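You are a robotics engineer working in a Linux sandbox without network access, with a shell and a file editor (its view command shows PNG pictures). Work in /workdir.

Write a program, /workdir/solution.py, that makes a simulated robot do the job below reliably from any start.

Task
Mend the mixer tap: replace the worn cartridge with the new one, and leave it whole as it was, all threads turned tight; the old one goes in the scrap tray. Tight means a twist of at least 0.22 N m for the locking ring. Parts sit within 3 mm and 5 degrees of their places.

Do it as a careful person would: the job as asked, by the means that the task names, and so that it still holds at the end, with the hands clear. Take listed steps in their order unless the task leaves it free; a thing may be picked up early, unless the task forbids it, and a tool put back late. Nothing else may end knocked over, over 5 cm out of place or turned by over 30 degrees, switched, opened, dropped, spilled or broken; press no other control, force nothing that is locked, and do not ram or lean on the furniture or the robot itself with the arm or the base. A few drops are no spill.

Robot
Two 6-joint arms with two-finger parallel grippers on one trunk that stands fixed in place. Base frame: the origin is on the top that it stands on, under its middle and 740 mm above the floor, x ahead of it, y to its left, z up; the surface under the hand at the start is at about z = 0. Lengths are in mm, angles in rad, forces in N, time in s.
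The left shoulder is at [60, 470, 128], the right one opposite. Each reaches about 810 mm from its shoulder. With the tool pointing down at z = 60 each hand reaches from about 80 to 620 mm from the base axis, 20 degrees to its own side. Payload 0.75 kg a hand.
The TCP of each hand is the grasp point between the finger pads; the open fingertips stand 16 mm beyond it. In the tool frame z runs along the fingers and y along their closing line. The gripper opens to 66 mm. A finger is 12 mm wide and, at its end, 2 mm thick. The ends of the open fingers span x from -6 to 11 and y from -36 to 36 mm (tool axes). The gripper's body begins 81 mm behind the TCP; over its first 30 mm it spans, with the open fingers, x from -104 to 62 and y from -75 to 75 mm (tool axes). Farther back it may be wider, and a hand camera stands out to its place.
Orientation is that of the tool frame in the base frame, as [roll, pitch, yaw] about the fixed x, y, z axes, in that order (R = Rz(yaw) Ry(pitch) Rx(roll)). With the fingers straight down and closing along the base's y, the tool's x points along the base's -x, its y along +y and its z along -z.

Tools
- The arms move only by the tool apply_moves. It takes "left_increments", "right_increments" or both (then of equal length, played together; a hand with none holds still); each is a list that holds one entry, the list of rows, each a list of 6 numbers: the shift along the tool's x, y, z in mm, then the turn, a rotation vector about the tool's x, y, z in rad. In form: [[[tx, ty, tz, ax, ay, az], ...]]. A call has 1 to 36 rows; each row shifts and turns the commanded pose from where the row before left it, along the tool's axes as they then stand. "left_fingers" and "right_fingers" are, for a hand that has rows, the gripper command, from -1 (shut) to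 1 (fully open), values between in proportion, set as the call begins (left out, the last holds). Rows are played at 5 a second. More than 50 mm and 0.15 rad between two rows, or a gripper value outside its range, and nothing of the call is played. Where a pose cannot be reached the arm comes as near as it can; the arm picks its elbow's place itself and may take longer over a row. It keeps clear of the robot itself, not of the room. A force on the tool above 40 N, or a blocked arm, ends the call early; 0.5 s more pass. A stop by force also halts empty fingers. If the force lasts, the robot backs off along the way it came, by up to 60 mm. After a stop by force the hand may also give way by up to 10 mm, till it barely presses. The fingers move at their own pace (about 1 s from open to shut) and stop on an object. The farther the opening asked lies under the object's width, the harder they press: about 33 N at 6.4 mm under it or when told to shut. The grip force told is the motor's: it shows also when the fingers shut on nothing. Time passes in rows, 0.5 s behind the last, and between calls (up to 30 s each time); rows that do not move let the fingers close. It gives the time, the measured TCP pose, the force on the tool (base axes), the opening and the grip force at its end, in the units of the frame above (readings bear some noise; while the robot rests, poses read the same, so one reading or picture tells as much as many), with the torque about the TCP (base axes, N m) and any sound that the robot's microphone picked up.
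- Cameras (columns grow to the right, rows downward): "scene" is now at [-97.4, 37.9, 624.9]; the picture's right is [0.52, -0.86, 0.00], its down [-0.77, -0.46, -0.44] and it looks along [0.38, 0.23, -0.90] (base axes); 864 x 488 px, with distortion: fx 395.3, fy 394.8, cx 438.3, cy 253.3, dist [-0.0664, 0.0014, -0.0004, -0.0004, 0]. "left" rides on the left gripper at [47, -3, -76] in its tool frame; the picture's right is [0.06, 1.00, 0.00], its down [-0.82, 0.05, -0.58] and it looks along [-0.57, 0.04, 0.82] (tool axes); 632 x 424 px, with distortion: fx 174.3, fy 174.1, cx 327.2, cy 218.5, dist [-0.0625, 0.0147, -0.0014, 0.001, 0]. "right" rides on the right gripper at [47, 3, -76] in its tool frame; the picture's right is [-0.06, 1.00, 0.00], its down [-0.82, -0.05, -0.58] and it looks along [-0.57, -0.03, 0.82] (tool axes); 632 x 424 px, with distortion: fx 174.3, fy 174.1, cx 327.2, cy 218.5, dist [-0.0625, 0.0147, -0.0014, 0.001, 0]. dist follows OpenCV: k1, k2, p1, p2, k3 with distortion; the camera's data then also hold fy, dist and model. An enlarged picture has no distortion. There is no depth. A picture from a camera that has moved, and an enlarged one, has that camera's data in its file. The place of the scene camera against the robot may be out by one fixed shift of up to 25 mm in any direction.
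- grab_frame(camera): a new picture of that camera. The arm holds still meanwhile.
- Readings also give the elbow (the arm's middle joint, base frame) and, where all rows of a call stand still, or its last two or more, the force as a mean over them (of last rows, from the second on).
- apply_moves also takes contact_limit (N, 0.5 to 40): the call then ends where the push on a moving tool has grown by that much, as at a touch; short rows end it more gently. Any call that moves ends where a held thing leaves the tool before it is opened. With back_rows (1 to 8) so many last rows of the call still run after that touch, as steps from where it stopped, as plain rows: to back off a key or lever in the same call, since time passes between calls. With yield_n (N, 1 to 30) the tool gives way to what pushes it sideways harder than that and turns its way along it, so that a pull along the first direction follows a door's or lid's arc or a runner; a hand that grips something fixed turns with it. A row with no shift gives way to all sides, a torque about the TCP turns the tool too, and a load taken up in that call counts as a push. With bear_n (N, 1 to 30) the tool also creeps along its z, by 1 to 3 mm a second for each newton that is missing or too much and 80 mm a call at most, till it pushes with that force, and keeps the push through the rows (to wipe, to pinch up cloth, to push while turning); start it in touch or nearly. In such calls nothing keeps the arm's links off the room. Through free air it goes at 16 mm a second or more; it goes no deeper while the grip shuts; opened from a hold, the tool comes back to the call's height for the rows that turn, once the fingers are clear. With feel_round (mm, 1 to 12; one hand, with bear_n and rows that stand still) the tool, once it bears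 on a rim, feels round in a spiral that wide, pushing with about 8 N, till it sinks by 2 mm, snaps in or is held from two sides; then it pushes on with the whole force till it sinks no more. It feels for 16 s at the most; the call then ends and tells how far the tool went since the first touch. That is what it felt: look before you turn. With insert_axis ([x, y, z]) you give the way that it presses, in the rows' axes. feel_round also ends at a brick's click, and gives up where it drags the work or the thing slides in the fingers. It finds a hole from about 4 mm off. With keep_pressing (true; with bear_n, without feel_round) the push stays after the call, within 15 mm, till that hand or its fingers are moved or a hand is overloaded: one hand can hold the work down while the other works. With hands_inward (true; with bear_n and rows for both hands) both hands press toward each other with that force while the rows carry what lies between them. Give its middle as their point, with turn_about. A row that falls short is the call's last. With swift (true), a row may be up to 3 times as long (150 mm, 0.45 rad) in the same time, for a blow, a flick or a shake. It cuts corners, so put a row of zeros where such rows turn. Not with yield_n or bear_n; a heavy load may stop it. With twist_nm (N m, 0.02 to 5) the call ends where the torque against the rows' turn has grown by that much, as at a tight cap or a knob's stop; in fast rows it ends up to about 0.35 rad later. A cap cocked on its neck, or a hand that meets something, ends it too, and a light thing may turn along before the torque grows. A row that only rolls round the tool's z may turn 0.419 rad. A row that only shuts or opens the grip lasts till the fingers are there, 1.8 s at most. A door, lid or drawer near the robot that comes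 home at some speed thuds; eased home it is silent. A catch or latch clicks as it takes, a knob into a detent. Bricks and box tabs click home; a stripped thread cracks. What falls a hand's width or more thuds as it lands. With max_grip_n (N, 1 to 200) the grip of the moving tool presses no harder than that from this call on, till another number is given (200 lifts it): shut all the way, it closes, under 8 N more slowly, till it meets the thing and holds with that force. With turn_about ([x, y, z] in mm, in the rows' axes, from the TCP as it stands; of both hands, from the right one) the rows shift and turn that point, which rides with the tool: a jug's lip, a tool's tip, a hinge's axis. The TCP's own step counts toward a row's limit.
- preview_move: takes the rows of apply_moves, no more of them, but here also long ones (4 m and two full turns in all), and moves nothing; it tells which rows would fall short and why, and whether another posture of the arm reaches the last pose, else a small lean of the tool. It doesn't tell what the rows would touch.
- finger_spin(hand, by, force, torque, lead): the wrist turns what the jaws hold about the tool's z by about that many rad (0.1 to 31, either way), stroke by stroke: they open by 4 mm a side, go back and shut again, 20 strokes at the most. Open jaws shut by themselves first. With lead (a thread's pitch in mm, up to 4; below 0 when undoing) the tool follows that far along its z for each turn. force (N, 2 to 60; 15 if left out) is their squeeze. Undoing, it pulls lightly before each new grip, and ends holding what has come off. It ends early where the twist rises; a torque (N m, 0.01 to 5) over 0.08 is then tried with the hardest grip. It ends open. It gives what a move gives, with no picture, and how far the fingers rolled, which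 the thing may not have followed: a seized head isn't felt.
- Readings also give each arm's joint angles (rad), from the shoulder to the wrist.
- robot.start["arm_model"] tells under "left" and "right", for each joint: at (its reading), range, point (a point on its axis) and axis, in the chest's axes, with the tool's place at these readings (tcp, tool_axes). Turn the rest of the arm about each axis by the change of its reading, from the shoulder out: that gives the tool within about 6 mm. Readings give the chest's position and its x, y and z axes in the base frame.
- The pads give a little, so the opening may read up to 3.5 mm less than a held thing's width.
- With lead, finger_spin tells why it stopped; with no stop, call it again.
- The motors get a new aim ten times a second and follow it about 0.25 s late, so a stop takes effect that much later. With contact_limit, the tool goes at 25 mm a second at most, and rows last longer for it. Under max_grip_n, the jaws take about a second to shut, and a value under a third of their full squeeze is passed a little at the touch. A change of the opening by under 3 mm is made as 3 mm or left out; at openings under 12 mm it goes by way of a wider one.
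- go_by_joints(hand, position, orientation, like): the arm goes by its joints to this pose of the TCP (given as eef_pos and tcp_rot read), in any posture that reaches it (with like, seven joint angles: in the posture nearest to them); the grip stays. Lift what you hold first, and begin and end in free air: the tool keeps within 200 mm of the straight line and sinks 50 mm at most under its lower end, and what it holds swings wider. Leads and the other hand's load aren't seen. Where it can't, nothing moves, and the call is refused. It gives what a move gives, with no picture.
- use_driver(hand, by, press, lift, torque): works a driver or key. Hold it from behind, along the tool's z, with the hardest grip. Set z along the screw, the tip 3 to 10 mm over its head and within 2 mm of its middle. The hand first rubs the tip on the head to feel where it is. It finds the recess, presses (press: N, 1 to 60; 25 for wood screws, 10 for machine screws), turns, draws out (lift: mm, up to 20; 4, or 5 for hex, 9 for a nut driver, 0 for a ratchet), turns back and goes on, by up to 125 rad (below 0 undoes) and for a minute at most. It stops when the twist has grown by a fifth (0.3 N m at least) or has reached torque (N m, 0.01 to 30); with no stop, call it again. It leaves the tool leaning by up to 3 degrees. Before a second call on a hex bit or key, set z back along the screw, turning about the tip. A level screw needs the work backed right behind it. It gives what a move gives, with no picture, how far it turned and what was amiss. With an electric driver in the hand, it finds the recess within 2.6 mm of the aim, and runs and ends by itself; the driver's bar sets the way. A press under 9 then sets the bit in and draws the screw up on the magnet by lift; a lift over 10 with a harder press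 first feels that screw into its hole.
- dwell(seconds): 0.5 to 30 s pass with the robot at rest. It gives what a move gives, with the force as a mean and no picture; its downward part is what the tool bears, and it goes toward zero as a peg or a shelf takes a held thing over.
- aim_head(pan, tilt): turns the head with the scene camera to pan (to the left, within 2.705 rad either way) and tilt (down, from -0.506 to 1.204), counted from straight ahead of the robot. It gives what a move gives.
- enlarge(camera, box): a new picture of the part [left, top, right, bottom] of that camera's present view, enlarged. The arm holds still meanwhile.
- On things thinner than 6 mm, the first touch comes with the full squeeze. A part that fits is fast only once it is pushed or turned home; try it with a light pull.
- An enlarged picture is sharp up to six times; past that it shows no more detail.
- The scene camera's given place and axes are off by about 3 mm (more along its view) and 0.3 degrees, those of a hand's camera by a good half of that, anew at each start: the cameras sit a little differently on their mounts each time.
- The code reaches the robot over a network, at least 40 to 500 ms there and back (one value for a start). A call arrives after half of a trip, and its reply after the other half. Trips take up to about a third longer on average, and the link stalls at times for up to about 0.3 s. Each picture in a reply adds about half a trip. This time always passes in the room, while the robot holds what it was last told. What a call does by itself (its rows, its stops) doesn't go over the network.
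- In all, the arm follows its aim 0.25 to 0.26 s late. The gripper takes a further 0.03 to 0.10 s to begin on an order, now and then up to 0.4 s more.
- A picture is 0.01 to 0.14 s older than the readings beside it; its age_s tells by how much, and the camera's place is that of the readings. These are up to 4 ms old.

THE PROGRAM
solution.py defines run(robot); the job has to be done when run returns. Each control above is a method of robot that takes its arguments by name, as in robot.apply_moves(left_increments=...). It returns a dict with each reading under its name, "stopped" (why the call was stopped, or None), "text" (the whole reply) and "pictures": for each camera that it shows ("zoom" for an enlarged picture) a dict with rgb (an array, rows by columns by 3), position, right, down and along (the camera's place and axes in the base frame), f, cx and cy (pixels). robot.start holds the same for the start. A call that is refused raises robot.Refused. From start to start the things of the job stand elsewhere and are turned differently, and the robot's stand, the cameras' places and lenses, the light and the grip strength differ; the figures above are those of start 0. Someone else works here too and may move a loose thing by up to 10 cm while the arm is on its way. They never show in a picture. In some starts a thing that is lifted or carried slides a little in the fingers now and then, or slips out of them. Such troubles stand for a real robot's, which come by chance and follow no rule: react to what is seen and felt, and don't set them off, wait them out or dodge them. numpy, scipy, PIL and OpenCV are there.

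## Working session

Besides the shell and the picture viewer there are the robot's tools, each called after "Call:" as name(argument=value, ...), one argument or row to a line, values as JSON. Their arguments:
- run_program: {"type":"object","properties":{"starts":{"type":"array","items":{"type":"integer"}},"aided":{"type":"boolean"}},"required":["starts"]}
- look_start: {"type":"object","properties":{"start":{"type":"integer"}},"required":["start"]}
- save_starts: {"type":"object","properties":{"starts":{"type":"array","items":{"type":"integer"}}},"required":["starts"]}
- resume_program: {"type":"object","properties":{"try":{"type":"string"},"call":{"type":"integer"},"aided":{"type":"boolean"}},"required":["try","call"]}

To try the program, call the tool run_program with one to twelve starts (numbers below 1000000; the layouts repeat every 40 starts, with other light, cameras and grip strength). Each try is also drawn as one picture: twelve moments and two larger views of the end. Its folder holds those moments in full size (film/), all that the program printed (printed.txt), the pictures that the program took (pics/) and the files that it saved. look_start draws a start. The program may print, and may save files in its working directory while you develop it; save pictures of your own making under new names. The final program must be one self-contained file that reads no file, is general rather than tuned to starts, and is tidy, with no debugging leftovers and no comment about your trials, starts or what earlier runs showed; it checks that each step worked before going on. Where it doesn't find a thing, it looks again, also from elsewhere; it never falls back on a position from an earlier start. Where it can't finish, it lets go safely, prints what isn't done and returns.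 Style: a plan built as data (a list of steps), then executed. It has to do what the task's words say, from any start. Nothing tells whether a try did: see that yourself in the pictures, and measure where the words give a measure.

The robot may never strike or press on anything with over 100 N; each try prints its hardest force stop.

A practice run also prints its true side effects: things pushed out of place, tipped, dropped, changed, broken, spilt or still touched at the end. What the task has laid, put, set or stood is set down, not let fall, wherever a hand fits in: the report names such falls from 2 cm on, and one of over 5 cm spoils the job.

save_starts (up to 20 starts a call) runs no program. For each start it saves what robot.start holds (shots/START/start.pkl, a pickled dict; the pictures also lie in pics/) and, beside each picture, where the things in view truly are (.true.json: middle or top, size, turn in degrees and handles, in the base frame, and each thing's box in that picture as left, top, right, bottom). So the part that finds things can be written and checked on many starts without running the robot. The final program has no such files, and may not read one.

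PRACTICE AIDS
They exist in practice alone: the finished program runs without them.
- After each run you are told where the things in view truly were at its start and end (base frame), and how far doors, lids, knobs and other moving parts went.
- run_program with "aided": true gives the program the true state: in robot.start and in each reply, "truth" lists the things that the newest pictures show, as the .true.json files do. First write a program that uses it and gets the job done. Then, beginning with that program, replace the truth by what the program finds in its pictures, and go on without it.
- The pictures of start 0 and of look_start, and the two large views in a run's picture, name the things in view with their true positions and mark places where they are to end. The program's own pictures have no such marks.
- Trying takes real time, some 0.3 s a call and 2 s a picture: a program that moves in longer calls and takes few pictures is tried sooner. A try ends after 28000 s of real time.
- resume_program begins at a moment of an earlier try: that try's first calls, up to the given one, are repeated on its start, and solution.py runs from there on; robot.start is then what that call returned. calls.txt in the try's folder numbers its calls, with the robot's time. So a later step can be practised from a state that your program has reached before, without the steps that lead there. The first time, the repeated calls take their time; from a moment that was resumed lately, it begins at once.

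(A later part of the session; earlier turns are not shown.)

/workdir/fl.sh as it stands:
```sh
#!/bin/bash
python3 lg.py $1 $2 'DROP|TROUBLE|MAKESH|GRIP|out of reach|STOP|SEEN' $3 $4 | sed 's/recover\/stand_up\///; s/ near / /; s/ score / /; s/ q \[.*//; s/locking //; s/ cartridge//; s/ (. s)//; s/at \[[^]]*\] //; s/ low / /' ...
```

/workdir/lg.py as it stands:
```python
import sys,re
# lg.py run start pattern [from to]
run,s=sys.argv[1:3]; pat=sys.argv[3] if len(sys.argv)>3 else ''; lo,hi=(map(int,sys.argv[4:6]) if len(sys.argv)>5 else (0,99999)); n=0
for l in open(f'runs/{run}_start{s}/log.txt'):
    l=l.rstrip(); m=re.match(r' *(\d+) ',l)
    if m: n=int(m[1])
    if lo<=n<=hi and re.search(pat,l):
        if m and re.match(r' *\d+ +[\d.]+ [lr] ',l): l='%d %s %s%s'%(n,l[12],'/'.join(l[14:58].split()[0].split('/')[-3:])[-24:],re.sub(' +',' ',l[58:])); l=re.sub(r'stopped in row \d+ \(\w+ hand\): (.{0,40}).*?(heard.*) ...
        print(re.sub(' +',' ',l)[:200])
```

```bash
cd /workdir; cat src/57_parts.py src/60_table.py
```

```text
# ---------------------------------------------------------------- the parts

STEEPEST = 0.72                     # the slant of the tool when it puts a part down
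LOW_MIDDLE = 41.0                   # a part that is put down with its middle higher than this is on its end
NO_BALLS = np.zeros((0, 4))


class Pinch:
    """A way to take a fallen part where it is that wide: at one of some points, closing along one of some lines, clear of spurs."""

    short = 6.0                     # of the point, the tool stops

    def __init__(self, width, points, closing_lines, spurs=NO_BALLS):
        self.width, self.opening, self.spurs = width, min(width + 30, 66), spurs
        y = unit(np.vstack([closing_lines, np.negative(closing_lines)]))
        x = unit(np.cross(y, [0.001, 0, 1]))
        frames = [frame(point, axes) for point, axes in product(points, np.dstack([x, y, np.cross(x, y)]))]
        swings = [backed(frame([0, 0, 0], rotation([0, swing, 0])), self.short) for swing in span(3.15, 0.1)]
        self.tools = (np.array(frames)[:, None] @ swings).reshape(-1, 4, 4)


def on_axis(*heights):
    return [[0, 0, height] for height in heights]


def across(*slopes):
    """Lines across a part's axis, in all directions and with these slopes."""
    return [[np.cos(yaw), np.sin(yaw), slope] for yaw, slope in product(np.radians(range(0, 180, 10)), slopes)]


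class Part:
    """A part of the tap: where it sits, how it looks and how it is held.

    seat is the height of its foot on the tap and clear the lift that frees it from there.
    grip is the height at which it is held, and width what the fingers then read.
    drums are its solid pieces, rims and corners its round and straight edges, flanks the drums whose sides stand out
    against the ground, and faces circles on it with the colour they have.
    Once it has fallen over, it shows its sides and under_rims too, and its cores have their colours from wherever
    they are seen. It is then taken in one of its pinches. Where none has room, a makeshift serves to move it.
    """

    tilt_cost = 150                 # room, in mm per rad, that has to be gained by a slanting grip
    grip_yaws = np.radians(np.arange(0, 360, 15))
    corners, flanks, spurs = NO_EDGES, [], NO_BALLS
    attitudes = turns(range(0, 360, 10), [0], range(0, 181, 15))

    def __init__(self, name):
        self.name = name
        self.trunk = self.bounds(np.eye(4), 0.4)
        self.hull = np.vstack([self.trunk, self.spurs[:, :3]])
        self.balls = balls([0, 0, self.radius / 2], [0, 0, max(self.height - self.radius, self.radius / 2)], self.radius + 2)

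    def grip_at(self, pose, yaw, tilt=0.0):
        """The tool's pose for holding the part where it stands; yaw is counted from the part's own."""
        return pose @ pointing_down([0, 0, self.grip], yaw) @ frame([0, 0, 0], rotation([0, tilt, 0]))

    def contour(self, eye):
        """The edges that the part may show to an eye on any side of it."""
        return joined(self.rims, self.under_rims, flank_lines(eye, self.sides))

    def lowest(self, poses, perched=False):
        """The height of the part's lowest point. Of a part that is perched on the tap, the spurs may hang lower."""
        return (poses[..., 2, :3] @ (self.trunk if perched else self.hull).T).min(-1) + poses[..., 2, 3]

    def alike(self, attitudes, attitude):
        """Whether the part looks about the same in each of some attitudes as in another one."""
        return length((attitudes - attitude) @ [0, 0, 1]) < 0.6

    def landing(self, held):
        """The attitude in which the part, held like this, is put down: on its foot, leaning if need be, on its side or top."""
        fingers = held[2, :3]
        slant = np.arccos(np.clip(-fingers[2], -1, 1))
        lean = np.pi if slant > 2.45 else np.pi / 2 if slant > STEEPEST + 0.36 else max(slant - STEEPEST, 0)
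        pose = frame([0, 0, 0], rotation(unit(np.cross(fingers, [0, 0, -1])) * lean))
        return raised(pose, -self.lowest(pose)) if lean else pose

    def tinted(self, view, pose):
        """Whether what stands at this pose has the colours that tell the part from things of like shape."""
        return True

    def blindness(self, yaw):
        """From 0 to 1, how badly the hand camera sees which way the part is turned in such a grip."""
        return 0.0

    def above(self, grip, gap):
        """The tool drawn back from a grip till the fingertips are that far over the part."""
        return backed(grip, self.height - self.grip + FINGERTIP + gap)

    def bounds(self, pose, margin):
        """Points round the part, for enlarging a picture."""
        return placed(pose, np.vstack([around([0, 0, z], radius + margin) for radius, *ends in self.drums for z in ends]))


class Lever(Part):
    seat, height, radius, clear = 155, 45, 22.5, 35
    grip, width, opening, grip_yaws = 23, 43.2, 64, [np.pi, 0]
    drums = [(20.3, 0, 34.9)]
    rims = circles((20.6, 35))
    corners = lines(0.65, *([[x, side * y, 36.1] for x, y in [(-3.05, 0.3), (3.05, 0.3), (3.05, 5), (-3.05, 5), (-3.05, 0.3)]]
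                          for side in (1, -1)))
    faces = {"grey": [(10, 35), (17, 35)]}
    middle, sides = [25, 0, 25], [(22.2, 0, 16), (21.3, 16, 33)]
    under_rims = circles((22.5, 0), (12.5, -0.2))
    arm = np.array([[22, 0, 29], [98, 0, 42.5]])
    cores = {"grey": np.vstack([circles((9, 10), (9, 25))[0][::4], np.linspace(*arm, 16)])}
    spurs = np.vstack([balls(*(arm + [0, 5, 0]), 3), balls(*(arm - [0, 5, 0]), 3)])
    hub = balls([0, 0, 15], [0, 0, 20], 23)
    pinches = [Pinch(45, on_axis(8, 12, 17), across(0), spurs)]
    makeshifts = [Pinch(45, on_axis(12), across(0), spurs), Pinch(35, on_axis(17.5), [[0, 0, 1]], spurs),
                  Pinch(18, np.linspace(*arm, 7)[2:5], [[0, 1, 0]], hub), Pinch(5, np.linspace(*arm, 7)[2:5], [[-0.18, 0, 1]], hub)]
    attitudes = np.vstack([turns(range(0, 360, 6), [-35, 3, 40], range(0, 360, 45)), turns(range(0, 360, 8), [65], [-30, 0, 30])])

    def __init__(self, name):
        super().__init__(name)
        self.balls = np.vstack([self.balls, balls([20, 0, 32], [92, 0, 40], 11)])

    def alike(self, attitudes, attitude):
        return super().alike(attitudes, attitude) & (length((attitudes - attitude) @ [1, 0, 0]) < 0.25)

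    def tinted(self, view, pose):
        return find_mark(view, placed(pose, MARK)[0], 20) is not None

    def contour(self, eye):
        aside = np.sign(np.cross(self.arm[1] - self.arm[0], eye - self.arm[0])) * [0, 7.5, 2.5]
        tip = self.arm[1] + [aside, -aside]
        return joined(super().contour(eye), lines(1.6, self.arm + aside, self.arm - aside), lines(0.6, tip))


class Ring(Part):
    seat, height, radius, clear = 129, 25, 26.6, 60
    grip, width, opening = 21.5, 52, 66
    drums = [(26.3, 0, 22.6)]
    rims = circles((26.6, 0), (26.6, 22.7), (24.1, 25.2), (12.5, 25.2))
    faces = {"brass": [(18, 25.2), (25.4, 24), (26.6, 12)]}
    middle, sides = [0, 0, 12.5], [(26.6, 0, 22.7)]
    under_rims = circles((22.3, -0.2))
    cores = {"brass": circles((23, 12))[0][::4]}
    pinches, makeshifts = [Pinch(53, on_axis(7, 12, 17), across(0))], [Pinch(25, on_axis(12.5), [[0, 0, 1]])]


class Cartridge(Part):
    seat, height, radius, clear = 112, 68, 20.5, 44
    grip, width, opening, tilt_cost = 60, 20.5, 40, 25
    drums = [(17.2, 0, 36.9), (10.7, 37, 48.9), (4.7, 49, 66.4)]
    flanks = [(17.5, 14, 36), (4.9, 51, 66)]
    middle, sides = [0, 0, 30], [(17.5, 1, 37), (11.05, 38, 49), (4.9, 50, 66)]
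    under_rims = circles((17, 0))
    pinches = [Pinch(35, on_axis(22), across(0)), Pinch(22, on_axis(51), across(0))]
    makeshifts = [Pinch(35, on_axis(19), across(-0.55, -0.27, 0.27, 0.55))]
    attitudes = turns(range(0, 360, 10), [0], range(0, 121, 15))
    corners = lines(0.6, *([[x, side * y, 28] for x, y in [(-3.5, 17.4), (-3.5, 20.75), (3.5, 20.75), (3.5, 17.4)]]
                         for side in (1, -1)))

    def __init__(self, name, colour, band):
        super().__init__(name)
        self.rims = circles((17.5, band), (17.5, 37), (16.5, 38), (11.05, 38), (11.05, 49), (10, 50),
                               (4.9, 50), (4.9, 66.5), (3.5, 68))
        self.faces = {colour: [(14, 38)], "brass": [(3.5, 54), (3.5, 61), (3.5, 67)]}
        self.cores = {colour: circles((9, 25))[0][::4], "brass": np.linspace([0, 0, 56], [0, 0, 66], 6)}

    def tinted(self, view, pose):
        shoulder = circles((14, 38))[0]
        shoulder = shoulder[~hidden(shoulder, (inverse(pose) @ view.pose)[:3, 3], self.drums)]
        tint = np.nanmedian(view.read(view.colours.redness + view.colours.yellowness, placed(pose, shoulder)))
        return tint < -0.55 if "blue" in self.faces else tint > -0.45

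    def blindness(self, yaw):
        return np.cos(yaw) ** 2


MARK = np.array([[0, 0, HUB_TOP - Lever.seat]])
LEVER, RING = Lever("lever"), Ring("locking ring")
WORN, NEW = Cartridge("worn cartridge", "not_blue", 1), Cartridge("new cartridge", "blue", 12.5)


# ---------------------------------------------------------------- keeping clear

TAP_BALLS = np.vstack([balls([0, 0, 60], [0, 0, 165], 26), balls([0, 0, 75], [192, 0, 124], 12),
                       balls([192, 0, 124], [192, 0, 102], 11)]
                      + [balls([-65, y, 20], [65, y, 20], 26) for y in range(-55, 56, 22)])
POST_BALLS = np.vstack([balls([0, 0, 0], [0, 0, 35], 45), balls([0, 0, 40], [-160, 0, 560], 30)])
TRAY = np.array([70.0, 50.0])       # half sizes
TRAY_FLOOR, TRAY_RIM = 4.0, 24.0
RIM_BALLS = np.vstack([balls([*TRAY * [x, y], 15], [*TRAY * [-y, x], 15], 6) for x, y in product((1, -1), (1, -1))])


def clearance(tool, opening, obstacles):
    """The least gap between the obstacles and the hand, on its way along its axis to this pose."""
    x, y, z = placed(inverse(tool), obstacles[:, :3]).T
    back = np.clip(FINGERTIP - z, 0, 97)
    fingers = [np.maximum(-2 - 0.17 * back - x, x - 9 - 0.21 * back), np.abs(y) - opening / 2 - 3 - 0.41 * back, z - FINGERTIP]
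    body = [np.maximum(-104 - x, x - 62), np.abs(y) - 75, z + 81]
    camera = [np.abs(x - 47) - 20, np.abs(y) - 22, z + 58]
    boxes = np.array([fingers, body, camera]).transpose(0, 2, 1)
    return (length(np.maximum(boxes, 0)) + np.minimum(boxes.max(2), 0) - obstacles[:, 3]).min()


def hand_height(tool):
    """How high the lowest point of the open hand is."""
    return placed(tool, np.vstack([lattice([-2, 9], [-36, 36], [FINGERTIP]), lattice([-108, 66], [-79, 79], [-78])]))[:, 2].min()


def rod_clearance(middle, direction, radius, obstacles):
    """The least gap between the obstacles and a thing that is drawn away in this direction."""
    offsets = obstacles[:, :3] - middle
    return (length(offsets - np.maximum(offsets @ direction, 0)[:, None] * direction) - obstacles[:, 3] - radius).min()


class Table:
    """Where the table top is bare, and how high the unknown things on it may stand."""

    def __init__(self, views, tap, hands):
        self.plan, self.bare, self.first = Plan([250, 0], 650, 5, 0), 0, views
        self.update(views)
        low = cv2.dilate(self._seen(views, "red", "blue"), np.ones((7, 7)))
        near_tap = np.all(np.abs(placed(inverse(tap), self.plan.points)[..., :2]) < BLOCK + 30, axis=2)
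        regions = cv2.connectedComponents(low | (self.bare > 0) | near_tap)[1]
        unknown = (regions != regions[near_tap][0]).astype(np.uint8)
        unknown = cv2.morphologyEx(unknown, cv2.MORPH_CLOSE, cv2.getStructuringElement(cv2.MORPH_ELLIPSE, (17, 17)))
        self.open = cv2.dilate(unknown, np.ones((3, 3))) == 0
        height = np.minimum(2.75 * cv2.distanceTransform(unknown, cv2.DIST_L2, 5) * self.plan.cell, 270)
        slopes = (height > 40) & (cv2.erode(height, np.ones((5, 5))) < 270)
        tops = np.dstack([self.plan.points[..., :2], height, np.full(height.shape, 4.0)])
        self.fixed = np.vstack([tops[::2, ::2][slopes[::2, ::2]], POST_BALLS, balls_at(tap, TAP_BALLS)])
        arms = np.min([hand.distance(self.plan.points) for hand in hands], axis=0) < 190
        self.from_tall = cv2.distanceTransform(((height < 200) | arms).astype(np.uint8), cv2.DIST_L2, 5) * self.plan.cell

    def _seen(self, views, *colours):
        """Where one of the pictures shows one of these colours."""
        maps = [self.plan.map(view, getattr(view.colours, colour)) for view, colour in product(views, colours)]
        return (np.max(maps, axis=0) > 0.5).astype(np.uint8)

    def update(self, views):
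        """Take in new pictures. Where an arm hides the table, what was seen before holds."""
        arm = cv2.dilate(cv2.erode(self._seen(views, "dark", "grey"), np.ones((13, 13))), np.ones((25, 25)))
        bare = self._seen(views, "bare") | arm & (self.bare > 0)
        self.bare = cv2.distanceTransform(cv2.morphologyEx(bare, cv2.MORPH_CLOSE, np.ones((5, 5))), cv2.DIST_L2, 5) * self.plan.cell

    def newcomers(self, views):
        """The places at which new pictures show something small that the first ones did not."""
        changed = False
        for view, first in zip(views, self.first):
            now, before = (np.dstack([each.read(image, self.plan.points) for image in each.colours.tones]) for each in (view, first))
            open_to_view = self.open & (view.read(view.covered | view.colours.red, self.plan.points) == 0)
            changed |= (length(now - before) > 0.3) & (length(now) > 0.3) & open_to_view
        for patch in blobs(cv2.morphologyEx(changed.astype(np.uint8), cv2.MORPH_OPEN, np.ones((3, 3))), 12):
            places = self.plan.points[0, 0] + self.plan.cell * np.pad(patch, [(0, 0), (0, 1)])
            while 12 <= len(places) < 600:
                distances = length(places - places[:, None])
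                densest = np.exp(-(distances / 25) ** 2).sum(1).argmax()
                yield places[densest]
                places = places[distances[densest] > 55]

    def room(self, places):
        """How far these places are from the nearest spot that is not bare table."""
        return self.plan.read(self.bare, places)

    def hurdle(self, places):
        """How much higher than usual the hand has to pass these places."""
        return np.clip(2.4 * (168 - self.plan.read(self.from_tall, places)), 0, 105)


def find_tray(view, near, reach):
    """The pose of the red tray within reach of a pose, or None. The picture may show only a part of it."""
    red = (view.colours.redness > 0.27) & (view.colours.yellowness < 0.12) & (view.covered == 0)
    for blob in blobs(red, 150)[:4]:
        plan = Plan(np.median(view.on_level(blob[::7], TRAY_RIM), axis=0), 170, 3, TRAY_RIM)
        votes = plan.map(view, (1.0 - view.covered) * (2.0 * red - 1))
        pose, _ = plan.best_rectangle(votes, -0.6 * votes, TRAY, 15, np.radians(np.arange(0, 180, 5)))
        inside = votes[np.all(np.abs(placed(inverse(pose), plan.points)[..., :2]) < TRAY, axis=2)]
        if np.sum(inside > 0) > 0.8 * max(np.sum(inside != 0), 0.3 * len(inside)) and length((pose - near)[:2, 3]) < reach:
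            return at_height(pose, TRAY_FLOOR)
    return None
```

```bash
cd /workdir; ./fl.sh 043 261 | head -30; python3 lg.py 043 261 '.' 150 205 | cut -c1-200 | head -90
```

```text
DROP lever [111.56 76.99 209.7 ] tilt 0.044707606475460085
 80 TROUBLE remove/put_aside/feel_hold: the lever slipped out
 105 SEEN3 left lever [55. 59. 18.] 0.58 tilt 3 -2.0 err [ 1. 0. -1.] TRUE [39. 93. 23.] 0 (10 s)
DROP lever [-30.33 112.37 172.01] tilt 0.3167422755381668
 141 TROUBLE fit_lever/bring_over/feel_hold: the lever slipped out
 167 SEEN3 right lever [ -95. -174. 18.] 0.53 tilt 89 2.3 err [-16. 4. 1.] TRUE [ -94. -207. 17.] 90
 169 GRIP slant 2 side 2 swing 88 lean 90 height 9.4
 173 SEEN4 right lever [-104. -191. 18.] 0.40 tilt 89 -3.8 err [-6. -0. -4.] TRUE [ -94. -207. 17.] 90
 200 TROUBLE fit_lever/bring_over/fetch/stand_up/turn_over/put_aside/stance/gets_to/way_to/route: the right arm cannot reach there
 200 TROUBLE fit_lever/bring_over/fetch/stand_up/turn_over/put_aside/stance/gets_to/way_to/route: the right arm cannot reach there
 200 TROUBLE fit_lever/bring_over/fetch/stand_up/turn_over/put_aside: there is no room for the lever
 209 NO GRIP regular [ -60. -190. 20.] most 1.1 (0.2 s)
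   ...18 more
 230 GRIP? slant 38 side 11 swing 54 lean 13 height 4.4
 278 SEEN3 right lever [-105. -174. 18.] 0.49 tilt 89 6.7 err [-15. 3. 5.] TRUE [ -86. -206. 17.] 90
 280 GRIP slant 2 side 2 swing 88 lean 90 height 9.6
 284 SEEN4 right lever [-101. -189. 18.] 0.32 tilt 91 0.4 err [-9. 0. 1.] TRUE [ -86. -206. 17.] 90
 295 SEEN3 left lever [249. 29. 18.] 0.32 tilt 58 -2.6 err [298. 200. 20.] TRUE [ -86. -206. 17.] 90
 305 SEEN3 left lever [226. 28. 58.] 0.26 tilt 34 40.9 err [300. 204. 75.] TRUE [ -86. -206. 17.] 90
 316 SEEN3 right lever [-120. -171. 18.] 0.43 tilt 90 7.0 err [-16. -1. 7.] TRUE [ -86. -206. 17.] 90
 316 GRIP slant 5 side 5 swing 88 lean 90 height 7.7
 319 SEEN4 right lever [-101. -194. 18.] 0.43 tilt 91 -2.9 err [-10. 0. -0.] TRUE [ -86. -206. 17.] 90
 346 TROUBLE fit_lever/bring_over/fetch/stand_up/turn_over/put_aside/stance/gets_to/way_to/route: the right arm cannot reach there
 347 TROUBLE fit_lever/bring_over/fetch/stand_up/turn_over/put_aside/stance/gets_to/way_to/route: the right arm cannot reach there
 347 TROUBLE fit_lever/bring_over/fetch/stand_up/turn_over/put_aside: there is no room for the lever
 356 NO GRIP regular [ 20. -170. 21.] most 1.1 (0.2 s)
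   ...104 more
 463 GRIP? slant 30 side 3 swing 60 lean 18 height 5.3
 514 SEEN3 right lever [ 2. -131. 18.] 0.31 tilt 92 -3.7 err [-15. 10. 0.] TRUE [ 19. -164. 17.] 90
 525 SEEN3 left lever [249. 34. 18.] 0.26 tilt 40 2.0 err [192. 154. 9.] TRUE [ 19. -164. 17.] 90
 151 picture scene fit_lever/bring_over/fetch/stand_up/sightings/likely_places/survey
 153 picture scene fit_lever/bring_over/fetch/stand_up/sightings/likely_places/survey
TRAY 3 True (array([141.68, 254.34]), 75)
 153 LIKELY lever [ -95. -174. 18.] TRUE [ -94.46 -206.65 17. ] 90
 154 picture right fit_lever/bring_over/fetch/stand_up/sightings/see_fallen/use
FINGERS right 115 [ 0. 0.51 -0.83]
155 r tings/see_fallen/fingers p 300.4 -470.1 326.4 tilt 0.3 q6-0.00 F 1.1 0.2 1.2 tw 0.00 w 66.0
158 r see_fallen/travel/follow p -94.3 -175.6 226.1 tilt 1.2 q6 2.10 F 5.4 -9.0 -5.3 tw-0.04 w 66.0
 159 picture right fit_lever/bring_over/fetch/stand_up/sightings/see_fallen/add
162 r see_fallen/travel/follow p -62.0 -236.2 229.4 tilt 1.0 q6 0.01 F -6.3 10.1 3.2 tw-0.01 w 66.0
 163 picture right fit_lever/bring_over/fetch/stand_up/sightings/see_fallen/add
166 r see_fallen/travel/follow p -74.6 -147.8 230.2 tilt 0.8 q6-2.09 F 4.3-12.0 -7.2 tw 0.02 w 66.0
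 167 picture right fit_lever/bring_over/fetch/stand_up/sightings/see_fallen/add
 167 SEEN3 right lever near [ -95. -174. 18.] score 0.53 at [-122. -160. 23.] tilt 89 low 2.3 err [-16. 4. 1.] TRUE [ -94. -207. 17.] 90 (8 s)
 169 GRIP slant 2 side 2 swing 88 lean 90 height 9.4 q [2.07 0.2 2.02 0.04 0.93 2.3 ]
172 r close_in/travel/follow p -108.5 -161.4 82.0 tilt 1.9 q6 2.30 F -2.1 1.4 6.0 tw-0.00 w 66.0
 173 picture right fit_lever/bring_over/fetch/stand_up/turn_over/close_in/add
 173 SEEN4 right lever near [-104. -191. 18.] score 0.40 at [-113. -165. 17.] tilt 89 low -3.8 err [-6. -0. -4.] TRUE [ -94. -207. 17.] 90 (8 s)
174 r and_up/turn_over/fingers p -105.2 -161.7 79.1 tilt 1.9 q6 2.30 F -0.7 -0.2 -2.6 tw 0.04 w 66.0
175 r turn_over/move/follow p -100.0 -164.2 66.9 tilt 1.8 q6 2.28 F -4.8 11.4 -0.7 tw-0.01 w 66.0
176 r turn_over/settle/nudge p -102.4 -165.6 61.9 tilt 2.1 q6 2.28 F -0.4 2.7 6.1 tw-0.09 w 66.0
177 r turn_over/settle/nudge p -103.6 -166.3 60.2 tilt 2.5 q6 2.28 F -0.6 1.0 5.1 tw-0.01 w 66.0
178 r turn_over/settle/nudge p -103.8 -166.1 61.5 tilt 2.2 q6 2.28 F -0.7 1.1 -6.5 tw 0.04 w 66.0
179 r turn_over/lower/nudge p -103.5 -166.4 57.2 tilt 2.0 q6 2.28 F -1.9 2.2 6.5 tw 0.00 w 66.0
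180 r turn_over/lower/nudge p -103.2 -166.2 53.5 tilt 2.0 q6 2.28 F -1.2 1.1 6.1 tw-0.02 w 66.0
181 r turn_over/lower/nudge p -103.6 -165.3 50.8 tilt 2.3 q6 2.28 F -1.2 2.3 6.3 tw-0.02 w 66.0
182 r turn_over/lower/nudge p -103.8 -165.3 48.4 tilt 2.2 q6 2.28 F -0.5 2.0 5.2 tw 0.06 w 66.0
183 r turn_over/lower/nudge p -103.7 -166.2 44.6 tilt 2.2 q6 2.27 F -0.6 2.5 6.4 tw-0.01 w 66.0
184 r turn_over/lower/nudge p -104.2 -165.8 41.5 tilt 2.2 q6 2.27 F -0.7 2.4 5.2 tw-0.01 w 66.0
185 r turn_over/lower/nudge p -104.1 -166.9 38.4 tilt 2.2 q6 2.27 F -0.8 3.2 6.0 tw-0.01 w 66.0
186 r turn_over/lower/nudge p -104.2 -166.9 35.8 tilt 2.2 q6 2.28 F -0.1 2.9 5.7 tw-0.06 w 66.0
187 r turn_over/lower/nudge p -104.7 -167.1 32.9 tilt 2.0 q6 2.28 F -1.0 2.9 5.1 tw 0.06 w 66.0
188 r turn_over/lower/nudge p -104.9 -166.4 28.8 tilt 2.1 q6 2.28 F -1.9 2.3 5.5 tw-0.01 w 66.0
189 r turn_over/lower/nudge p -103.7 -167.1 24.8 tilt 2.1 q6 2.28 F -2.5 2.2 5.8 tw 0.05 w 66.0
190 r turn_over/lower/nudge p -104.7 -167.5 22.4 tilt 2.4 q6 2.26 F 1.4 1.2 4.4 tw-0.03 w 66.0
191 r stand_up/turn_over/press p -103.3 -166.8 22.3 tilt 2.4 q6 2.25 F 0.9 -5.7 -2.5 tw-0.02 w 66.0
192 r feel_hold/holds/fingers p -102.6 -166.1 22.6 tilt 2.5 q6 2.25 F 0.6 -3.2 -0.3 tw-0.01 w 41.6
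193 r turn_over/move/follow p -101.3 -165.9 30.5 tilt 2.5 q6 2.25 F 0.2 -1.5 -10.3 tw-0.06 w 41.6
194 r turn_over/move/follow p -100.0 -163.2 78.6 tilt 2.6 q6 2.24 F -0.6 -0.1 -10.1 tw 0.03 w 41.6
 196 picture scene fit_lever/bring_over/fetch/stand_up/turn_over/put_aside/parking/survey
 198 picture scene fit_lever/bring_over/fetch/stand_up/turn_over/put_aside/parking/survey
 200 picture scene fit_lever/bring_over/fetch/stand_up/turn_over/put_aside/parking/survey
 200 TROUBLE fit_lever/bring_over/fetch/stand_up/turn_over/put_aside/stance/gets_to/way_to/route: the right arm cannot reach there
 200 TROUBLE fit_lever/bring_over/fetch/stand_up/turn_over/put_aside/stance/gets_to/way_to/route: the right arm cannot reach there
 200 TROUBLE fit_lever/bring_over/fetch/stand_up/turn_over/put_aside: there is no room for the lever
201 r free_hands/holds/fingers p -99.8 -161.4 82.5 tilt 2.3 q6 2.24 F -2.9 3.6 1.0 tw-0.01 w 41.6
202 r free_hands/move/follow p -98.5 -159.5 141.8 tilt 2.2 q6 2.24 F -1.0 0.4 -8.3 tw 0.01 w 41.6
 204 picture scene free_hands/put_aside/parking/survey
```

View /workdir/runs/043_start261/film.png

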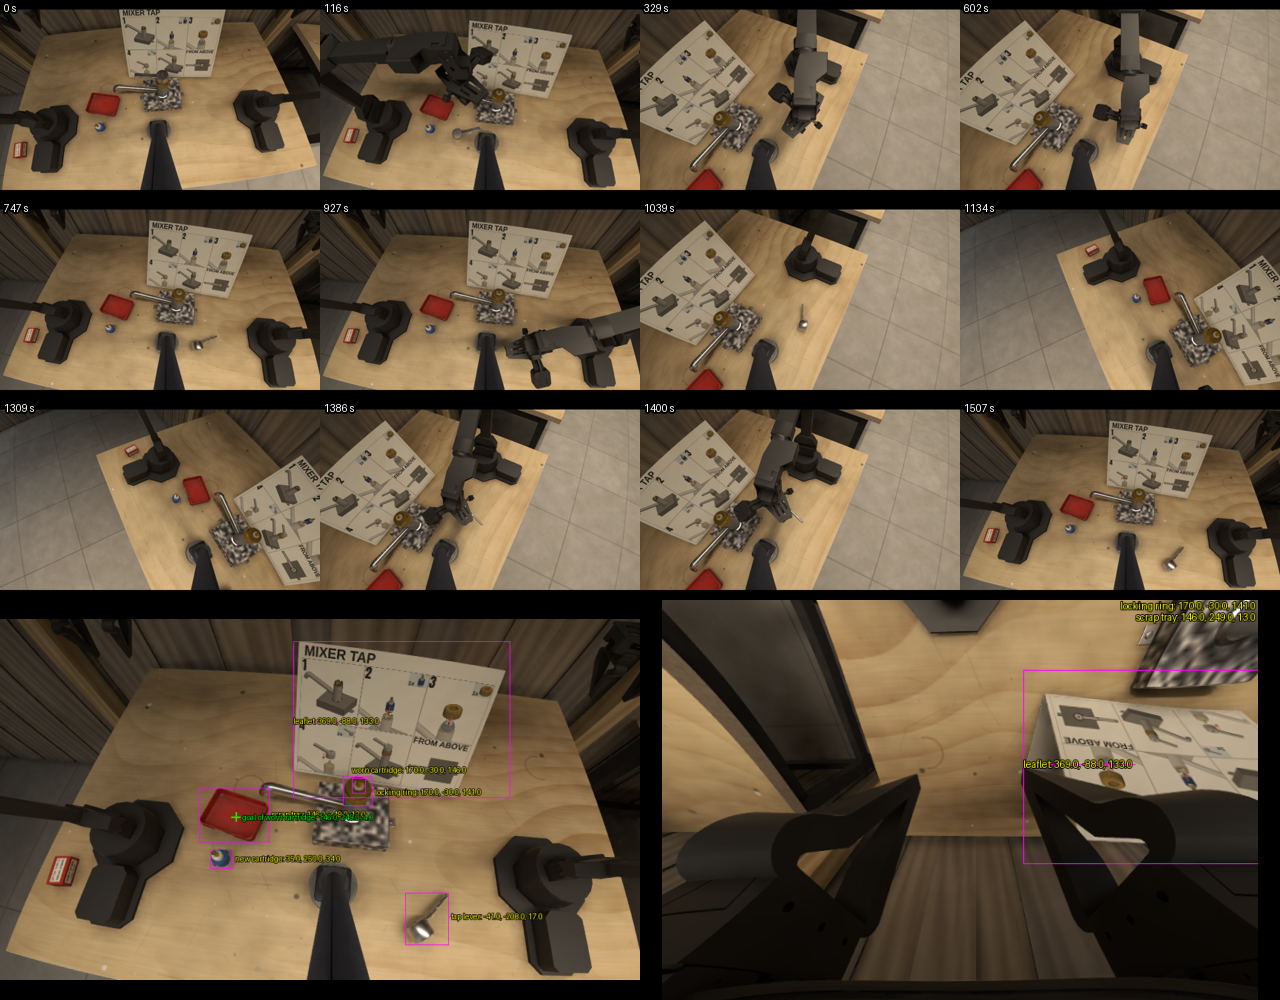

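```bash
cd /workdir; python3 lg.py 043 265 '.' 833 850 | cut -c1-260 | head -50
```

```text
 833 picture left fit_lever/bring_over/fetch/stand_up/sightings/see_fallen/add
 833 SEEN3 left lever near [ 9. 99. 58.] score 0.21 at [ -4. 154. 59.] tilt 85 low 38.9 err [ 46. -58. 36.] TRUE [-29. 173. 23.] 0 (7 s)
 833 LIKELY lever [-328. 301. 18.] TRUE [-28.81 172.97 23. ] 0
834 l tings/see_fallen/fingers p 18.1 162.6 231.9 tilt 1.4 q6 2.10 F 0.0 -5.9 3.4 tw-0.00 w 66.0
838 l see_fallen/travel/follow p -335.5 226.1 333.6 tilt 4.3 q6-2.10 F 5.4 3.7 -2.4 tw 0.00 w 66.0
 839 picture left fit_lever/bring_over/fetch/stand_up/sightings/see_fallen/add
840 l see_fallen/travel/follow p -268.0 329.4 332.4 tilt 0.8 q6-0.00 F-12.8 -6.0 11.3 tw 0.06 w 66.0
 841 picture left fit_lever/bring_over/fetch/stand_up/sightings/see_fallen/add
842 l see_fallen/travel/follow p -386.6 334.9 270.7 tilt 1.0 q6 2.09 F -4.1 -1.3 6.0 tw-0.00 w 66.0
 843 picture left fit_lever/bring_over/fetch/stand_up/sightings/see_fallen/add
 843 SEEN3 left lever near [-328. 301. 18.] score 0.28 at [-260. 270. 19.] tilt 79 low -1.1 err [-272. 81. -2.] TRUE [-29. 173. 23.] 0 (9 s)
 843 LIKELY lever [-314. 383. 18.] TRUE [-28.81 172.97 23. ] 0
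844 l tings/see_fallen/fingers p -386.5 333.8 268.0 tilt 1.6 q6 2.09 F 5.4 1.6 -4.8 tw 0.01 w 66.0
845 l see_fallen/travel/follow p -341.2 299.0 342.0 tilt 2.0 q6-0.17 F 16.1 6.0 -12.3 tw 0.02 w 66.0 STOP the arm was blocked (hand on something o 
 845 TROUBLE fit_lever/bring_over/fetch/stand_up/sightings/see_fallen/travel: the left arm was stopped on its way (stopped in row 22 (left hand): the arm was blocked (hand on something outside); the c
847 l finish/withdraw/follow p 295.4 446.8 319.9 tilt 0.9 q6 0.06 F -6.8 0.3 -7.1 tw 0.06 w 66.0
 849 picture scene fit_lever/bring_over/fetch/stand_up/sightings/likely_places/survey
```

View /workdir/runs/043_start265/film.png

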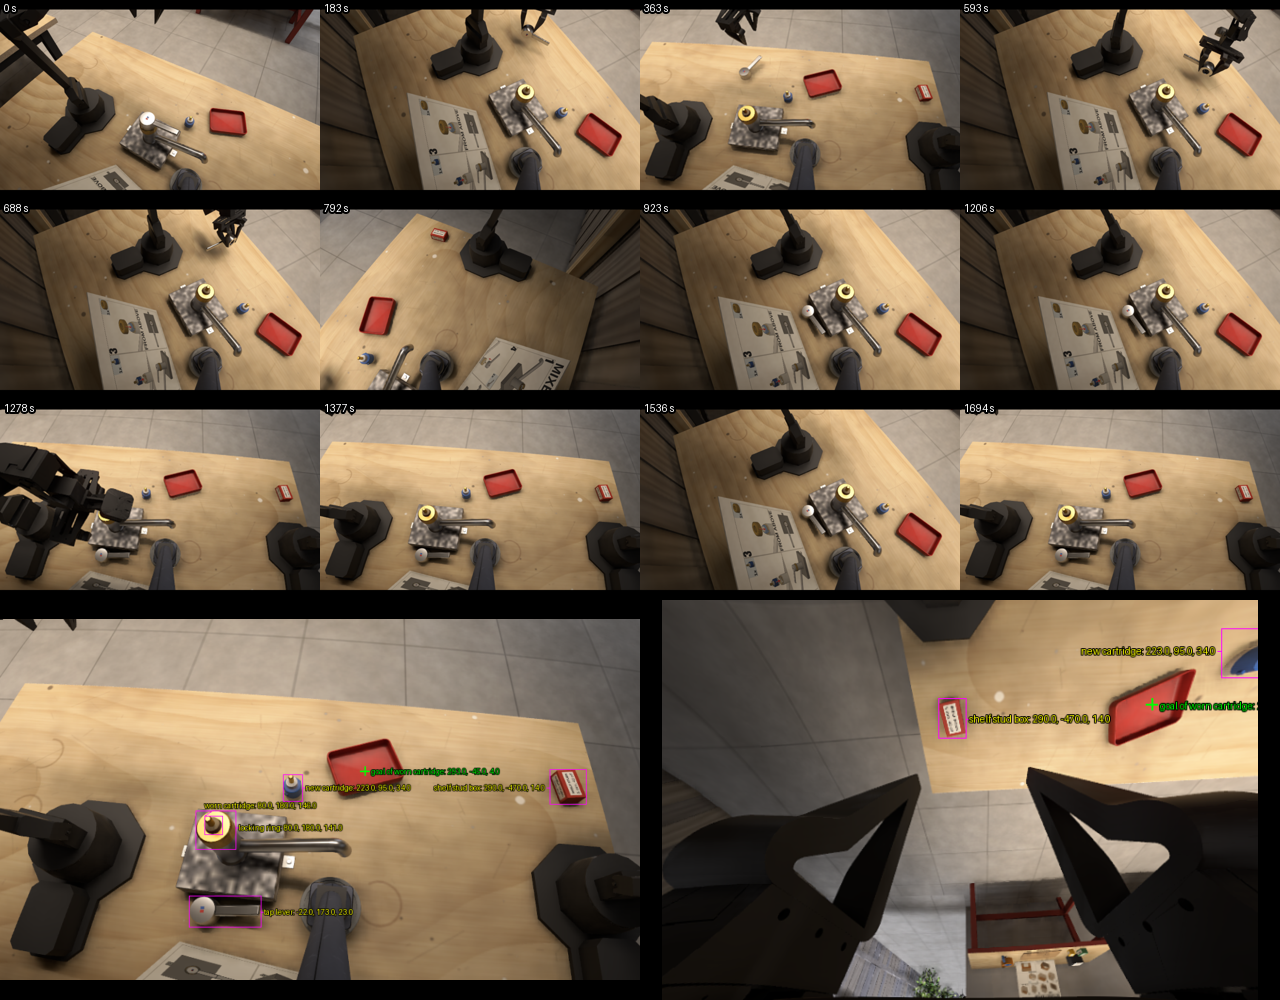

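```bash
cd /workdir; for s in 263 266; do echo == $s; cat runs/043_start$s/printed.txt | tail -12 | cut -c1-220; ./fl.sh 043 $s | head -50; done
```

```text
== 263
Trouble: the lever slipped out.
Trouble: the lever slipped out.
Trouble: the lever has fallen where it cannot be seen or reached.
Trouble: the lever has fallen where it cannot be seen or reached.
Trouble: the lever has fallen where it cannot be seen or reached.
Trouble: the lever has fallen where it cannot be seen or reached.
Trouble: the lever has fallen where it cannot be seen or reached.
Not done: push the lever on; take the hands away.
calls 1184 clock 2128.5 real 2739 MB 380
DROP lever [210.11 4.82 228.28] tilt 0.3251058218785559
 70 TROUBLE remove/put_aside/feel_hold: the lever slipped out
 95 SEEN3 left lever [191. 200. 18.] 0.25 tilt 96 2.4 err [ 233. -102. 6.] TRUE [-42. 360. 16.] 174
 108 SEEN3 left lever [167. 263. 18.] 0.21 tilt 91 3.4 err [228. -92. 5.] TRUE [-42. 360. 16.] 174
 121 SEEN3 left lever [204. 15. 58.] 0.30 tilt 81 41.4 err [ 228. -315. 68.] TRUE [-42. 360. 16.] 174
 135 SEEN3 left lever [-17. 355. 18.] 0.56 tilt 179 -5.3 err [-1. -2. -2.] TRUE [-42. 360. 16.] 174
 137 GRIP slant 45 side 1 swing 134 lean 90 height 10.0
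 140 SEEN4 left lever [-31. 352. 18.] 0.59 tilt 177 2.1 err [-4. -6. 4.] TRUE [-42. 360. 16.] 174
 164 NO GRIP regular [-80. 190. 21.] most 1.1 (0.1 s)
   ...65 more
 232 GRIP? slant 32 side 12 swing 60 lean 18 height 3.7
 276 SEEN3 left lever [332. 472. 18.] 0.51 tilt 93 -4.3 err [-2. 1. -4.] TRUE [316. 483. 17.] 90
 276 GRIP slant 36 side 14 swing 60 lean 18 height 4.1
 279 SEEN4 left lever [320. 473. 18.] 0.42 tilt 92 -1.6 err [ 1. 2. -0.] TRUE [316. 483. 17.] 90
 349 SEEN3 left lever [-90. 195. 18.] 0.58 tilt 3 -3.6 err [ 0. -3. -2.] TRUE [-101. 160. 23.] 0
DROP lever [ 78.46 60.32 187.62] tilt 0.1719266368125304
 379 TROUBLE fit_lever/bring_over/feel_hold: the lever slipped out
 404 SEEN3 left lever [ 75. -19. 18.] 0.34 tilt 61 -2.6 err [-3. 1. -6.] TRUE [ 67. -46. 32.] 60
 404 NO GRIP regular [60. -2. 36.] most 4.0 (0.3 s)
   ...1 more
 420 SEEN3 right lever [ 75. -19. 18.] 0.38 tilt 57 7.2 err [-13. 10. 3.] TRUE [ 67. -46. 31.] 60
 420 NO GRIP regular [52. 8. 44.] most 4.0 (0.0 s)
   ...1 more
 435 SEEN3 left lever [208. 20. 58.] 0.31 tilt 84 40.0 err [111. 96. 49.] TRUE [ 67. -46. 31.] 60
 444 SEEN2 left lever [ 60. -82. 18.] 0.32 tilt 52 -3.0 err [31. 15. -3.] TRUE [ 67. -46. 31.] 60
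 457 SEEN3 left lever [196. 195. 18.] 0.22 tilt 14 -0.7 err [136. 226. -12.] TRUE [ 67. -46. 31.] 60
 470 SEEN3 left lever [167. 258. 18.] 0.25 tilt 101 2.1 err [123. 305. -9.] TRUE [ 67. -46. 31.] 60
 483 SEEN3 left lever [148. 316. 18.] 0.25 tilt 99 1.1 err [120. 314. -12.] TRUE [ 67. -46. 31.] 59
 496 SEEN3 left lever [102. 56. 18.] 0.33 tilt 90 2.5 err [ 41. 45. -11.] TRUE [ 67. -46. 31.] 59
 509 SEEN3 left lever [88. 53. 58.] 0.29 tilt 47 43.2 err [62. 39. 41.] TRUE [ 67. -46. 31.] 59
 522 SEEN3 left lever [147. 64. 18.] 0.26 tilt 85 0.6 err [106. 106. -11.] TRUE [ 67. -46. 31.] 59
 535 SEEN3 left lever [131. 61. 58.] 0.33 tilt 83 38.0 err [ 90. 107. 52.] TRUE [ 67. -46. 31.] 59
 535 TROUBLE fit_lever/bring_over/fetch/stand_up: the lever has fallen where it cannot be seen or reached
 556 SEEN3 left lever [ 75. -19. 18.] 0.27 tilt 61 4.1 err [-0. 3. 5.] TRUE [ 67. -47. 31.] 59 (10 s)
 569 SEEN3 left lever [208. 20. 58.] 0.26 tilt 12 37.4 err [119. 89. 25.] TRUE [ 67. -47. 31.] 59
 578 SEEN2 left lever [ 60. -82. 18.] 0.35 tilt 173 -3.3 err [ 0. -8. -10.] TRUE [ 67. -47. 31.] 58
 578 NO GRIP regular [ 73. -19. 46.] most 4.0 (0.5 s)
   ...1 more
 593 SEEN3 right lever [ 60. -82. 18.] 0.26 tilt 42 -2.1 err [26. -9. -5.] TRUE [ 65. -38. 31.] 53
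 608 SEEN3 left lever [191. 195. 18.] 0.25 tilt 10 -0.5 err [141. 218. -11.] TRUE [ 64. -37. 31.] 53
 621 SEEN3 left lever [167. 263. 18.] 0.21 tilt 94 0.2 err [122. 306. -16.] TRUE [ 64. -37. 32.] 53
 634 SEEN3 left lever [102. 56. 18.] 0.33 tilt 91 0.2 err [ 47. 37. -13.] TRUE [ 64. -37. 32.] 53
 647 SEEN3 left lever [88. 53. 58.] 0.32 tilt 132 37.8 err [39. 60. 31.] TRUE [ 64. -37. 32.] 53
 660 SEEN3 left lever [147. 64. 18.] 0.33 tilt 89 -2.7 err [110. 100. -15.] TRUE [ 63. -36. 32.] 54
 673 SEEN3 left lever [131. 61. 58.] 0.35 tilt 85 39.3 err [92. 94. 53.] TRUE [ 63. -36. 32.] 54
 673 NO GRIP regular [135. 29. 60.] most 4.0 (0.1 s)
   ...1 more
 689 SEEN3 right lever [131. 61. 58.] 0.42 tilt 101 35.7 err [ 69. 113. 23.] TRUE [ 62. -35. 32.] 54
 689 NO GRIP regular [111. 40. 63.] most 4.0 (0.0 s)
   ...1 more
== 266
Trouble: the lever slipped out.
Trouble: the lever slipped out.
Trouble: the lever slipped out.
Trouble: the lever has fallen where it cannot be seen or reached.
Trouble: the lever has fallen where it cannot be seen or reached.
Trouble: the lever has fallen where it cannot be seen or reached.
Trouble: the lever has fallen where it cannot be seen or reached.
Not done: push the lever on; take the hands away.
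calls 707 clock 1503.4 real 1402 MB 382
DROP lever [197.44 78.62 226.38] tilt 0.1451982316211229
 64 TROUBLE remove/put_aside/feel_hold: the lever slipped out
 86 SEEN3 left lever [177. 14. 18.] 0.62 tilt 2 0.4 err [-3. 2. -1.] TRUE [218. 48. 23.] 0 (10 s)
 88 GRIP slant 31 side 2 swing 31 lean 0 height 3.3
 91 SEEN4 left lever [204. 45. 18.] 0.53 tilt 4 -0.2 err [-2. 2. -2.] TRUE [218. 48. 23.] 0
 166 SEEN3 left lever [260. 218. 18.] 0.59 tilt 2 -1.0 err [ 0. 1. -2.] TRUE [246. 245. 23.] 0
DROP lever [-48.97 185.14 187. ] tilt 0.1729170926105973
 192 TROUBLE fit_lever/bring_over/feel_hold: the lever slipped out
 213 SEEN3 left lever [269. 116. 18.] 0.46 tilt 91 -2.1 err [-3. 1. 0.] TRUE [257. 88. 17.] 90
 213 GRIP slant 32 side 7 swing 60 lean 18 height 7.1
 215 SEEN4 left lever [262. 100. 18.] 0.43 tilt 93 -2.7 err [-4. -0. -1.] TRUE [257. 88. 17.] 90
 243 GRIP? slant 43 side 9 swing 48 lean 7 height 3.3
 287 SEEN3 left lever [313. 131. 18.] 0.45 tilt 89 3.3 err [-4. 1. 2.] TRUE [343. 137. 17.] 90
 287 GRIP slant 29 side 2 swing 60 lean 18 height 10.0
 289 SEEN4 left lever [326. 141. 18.] 0.40 tilt 89 -3.0 err [-1. -5. -2.] TRUE [343. 137. 17.] 90
 367 SEEN3 left lever [279. 228. 18.] 0.63 tilt 2 -0.8 err [-2. 1. -1.] TRUE [300. 251. 23.] 0
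DROP lever [-82.11 193.15 222. ] tilt 0.12219375854943332
 393 TROUBLE fit_lever/bring_over/feel_hold: the lever slipped out
 418 SEEN3 left lever [192. 194. 18.] 0.49 tilt 91 -1.9 err [-3. 1. -1.] TRUE [175. 159. 17.] 90
 418 NO GRIP regular [162. 203. 19.] most 4.0 (0.1 s)
   ...1 more
 427 SEEN3 left lever [177. 102. 18.] 0.33 tilt 178 -0.2 err [ 9. -48. 2.] TRUE [175. 159. 17.] 90
 438 SEEN3 left lever [159. 95. 58.] 0.31 tilt 12 38.6 err [-45. -15. 40.] TRUE [175. 159. 17.] 90
 451 SEEN3 left lever [ 23. 122. 58.] 0.27 tilt 10 41.3 err [-123. -6. 44.] TRUE [175. 159. 17.] 90
 475 TROUBLE fit_lever/bring_over/fetch/stand_up: the lever has fallen where it cannot be seen or reached
 496 SEEN3 left lever [192. 194. 18.] 0.48 tilt 94 1.7 err [-3. -1. 5.] TRUE [175. 159. 17.] 90
 496 NO GRIP regular [162. 201. 25.] most 4.0 (0.1 s)
   ...1 more
 505 SEEN3 left lever [177. 97. 18.] 0.33 tilt 178 -4.4 err [ 8. -48. -0.] TRUE [175. 159. 17.] 90
 516 SEEN3 left lever [159. 90. 58.] 0.23 tilt 170 39.4 err [-52. -23. 47.] TRUE [175. 159. 17.] 90
 529 SEEN3 left lever [ 28. 122. 58.] 0.26 tilt 37 37.6 err [-125. -47. 41.] TRUE [175. 159. 17.] 90
 553 TROUBLE fit_lever/bring_over/fetch/stand_up: the lever has fallen where it cannot be seen or reached
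 574 SEEN3 left lever [192. 194. 18.] 0.49 tilt 90 0.8 err [-3. 0. 1.] TRUE [175. 159. 17.] 90
 574 NO GRIP regular [161. 202. 21.] most 4.0 (0.1 s)
   ...1 more
 583 SEEN3 left lever [177. 102. 18.] 0.31 tilt 11 -2.3 err [ 11. -48. -1.] TRUE [175. 159. 17.] 90
 594 SEEN3 left lever [159. 95. 58.] 0.30 tilt 13 35.9 err [-51. -17. 37.] TRUE [175. 159. 17.] 90
 607 SEEN3 left lever [ 23. 122. 58.] 0.30 tilt 31 43.0 err [-123. -59. 40.] TRUE [175. 159. 17.] 90
 629 TROUBLE fit_lever/bring_over/fetch/stand_up: the lever has fallen where it cannot be seen or reached
 650 SEEN3 left lever [192. 194. 18.] 0.50 tilt 96 -3.2 err [-3. 0. -1.] TRUE [175. 159. 17.] 90
 650 NO GRIP regular [162. 202. 21.] most 4.0 (0.1 s)
   ...1 more
 659 SEEN3 left lever [177. 102. 18.] 0.33 tilt 178 0.3 err [ 9. -47. 3.] TRUE [175. 159. 17.] 90
 670 SEEN3 left lever [159. 95. 58.] 0.25 tilt 7 39.1 err [-46. -16. 43.] TRUE [175. 159. 17.] 90
 683 SEEN3 left lever [ 23. 122. 58.] 0.31 tilt 141 37.3 err [-124. -3. 43.] TRUE [175. 159. 17.] 90
 705 TROUBLE fit_lever/bring_over/fetch/stand_up: the lever has fallen where it cannot be seen or reached
```

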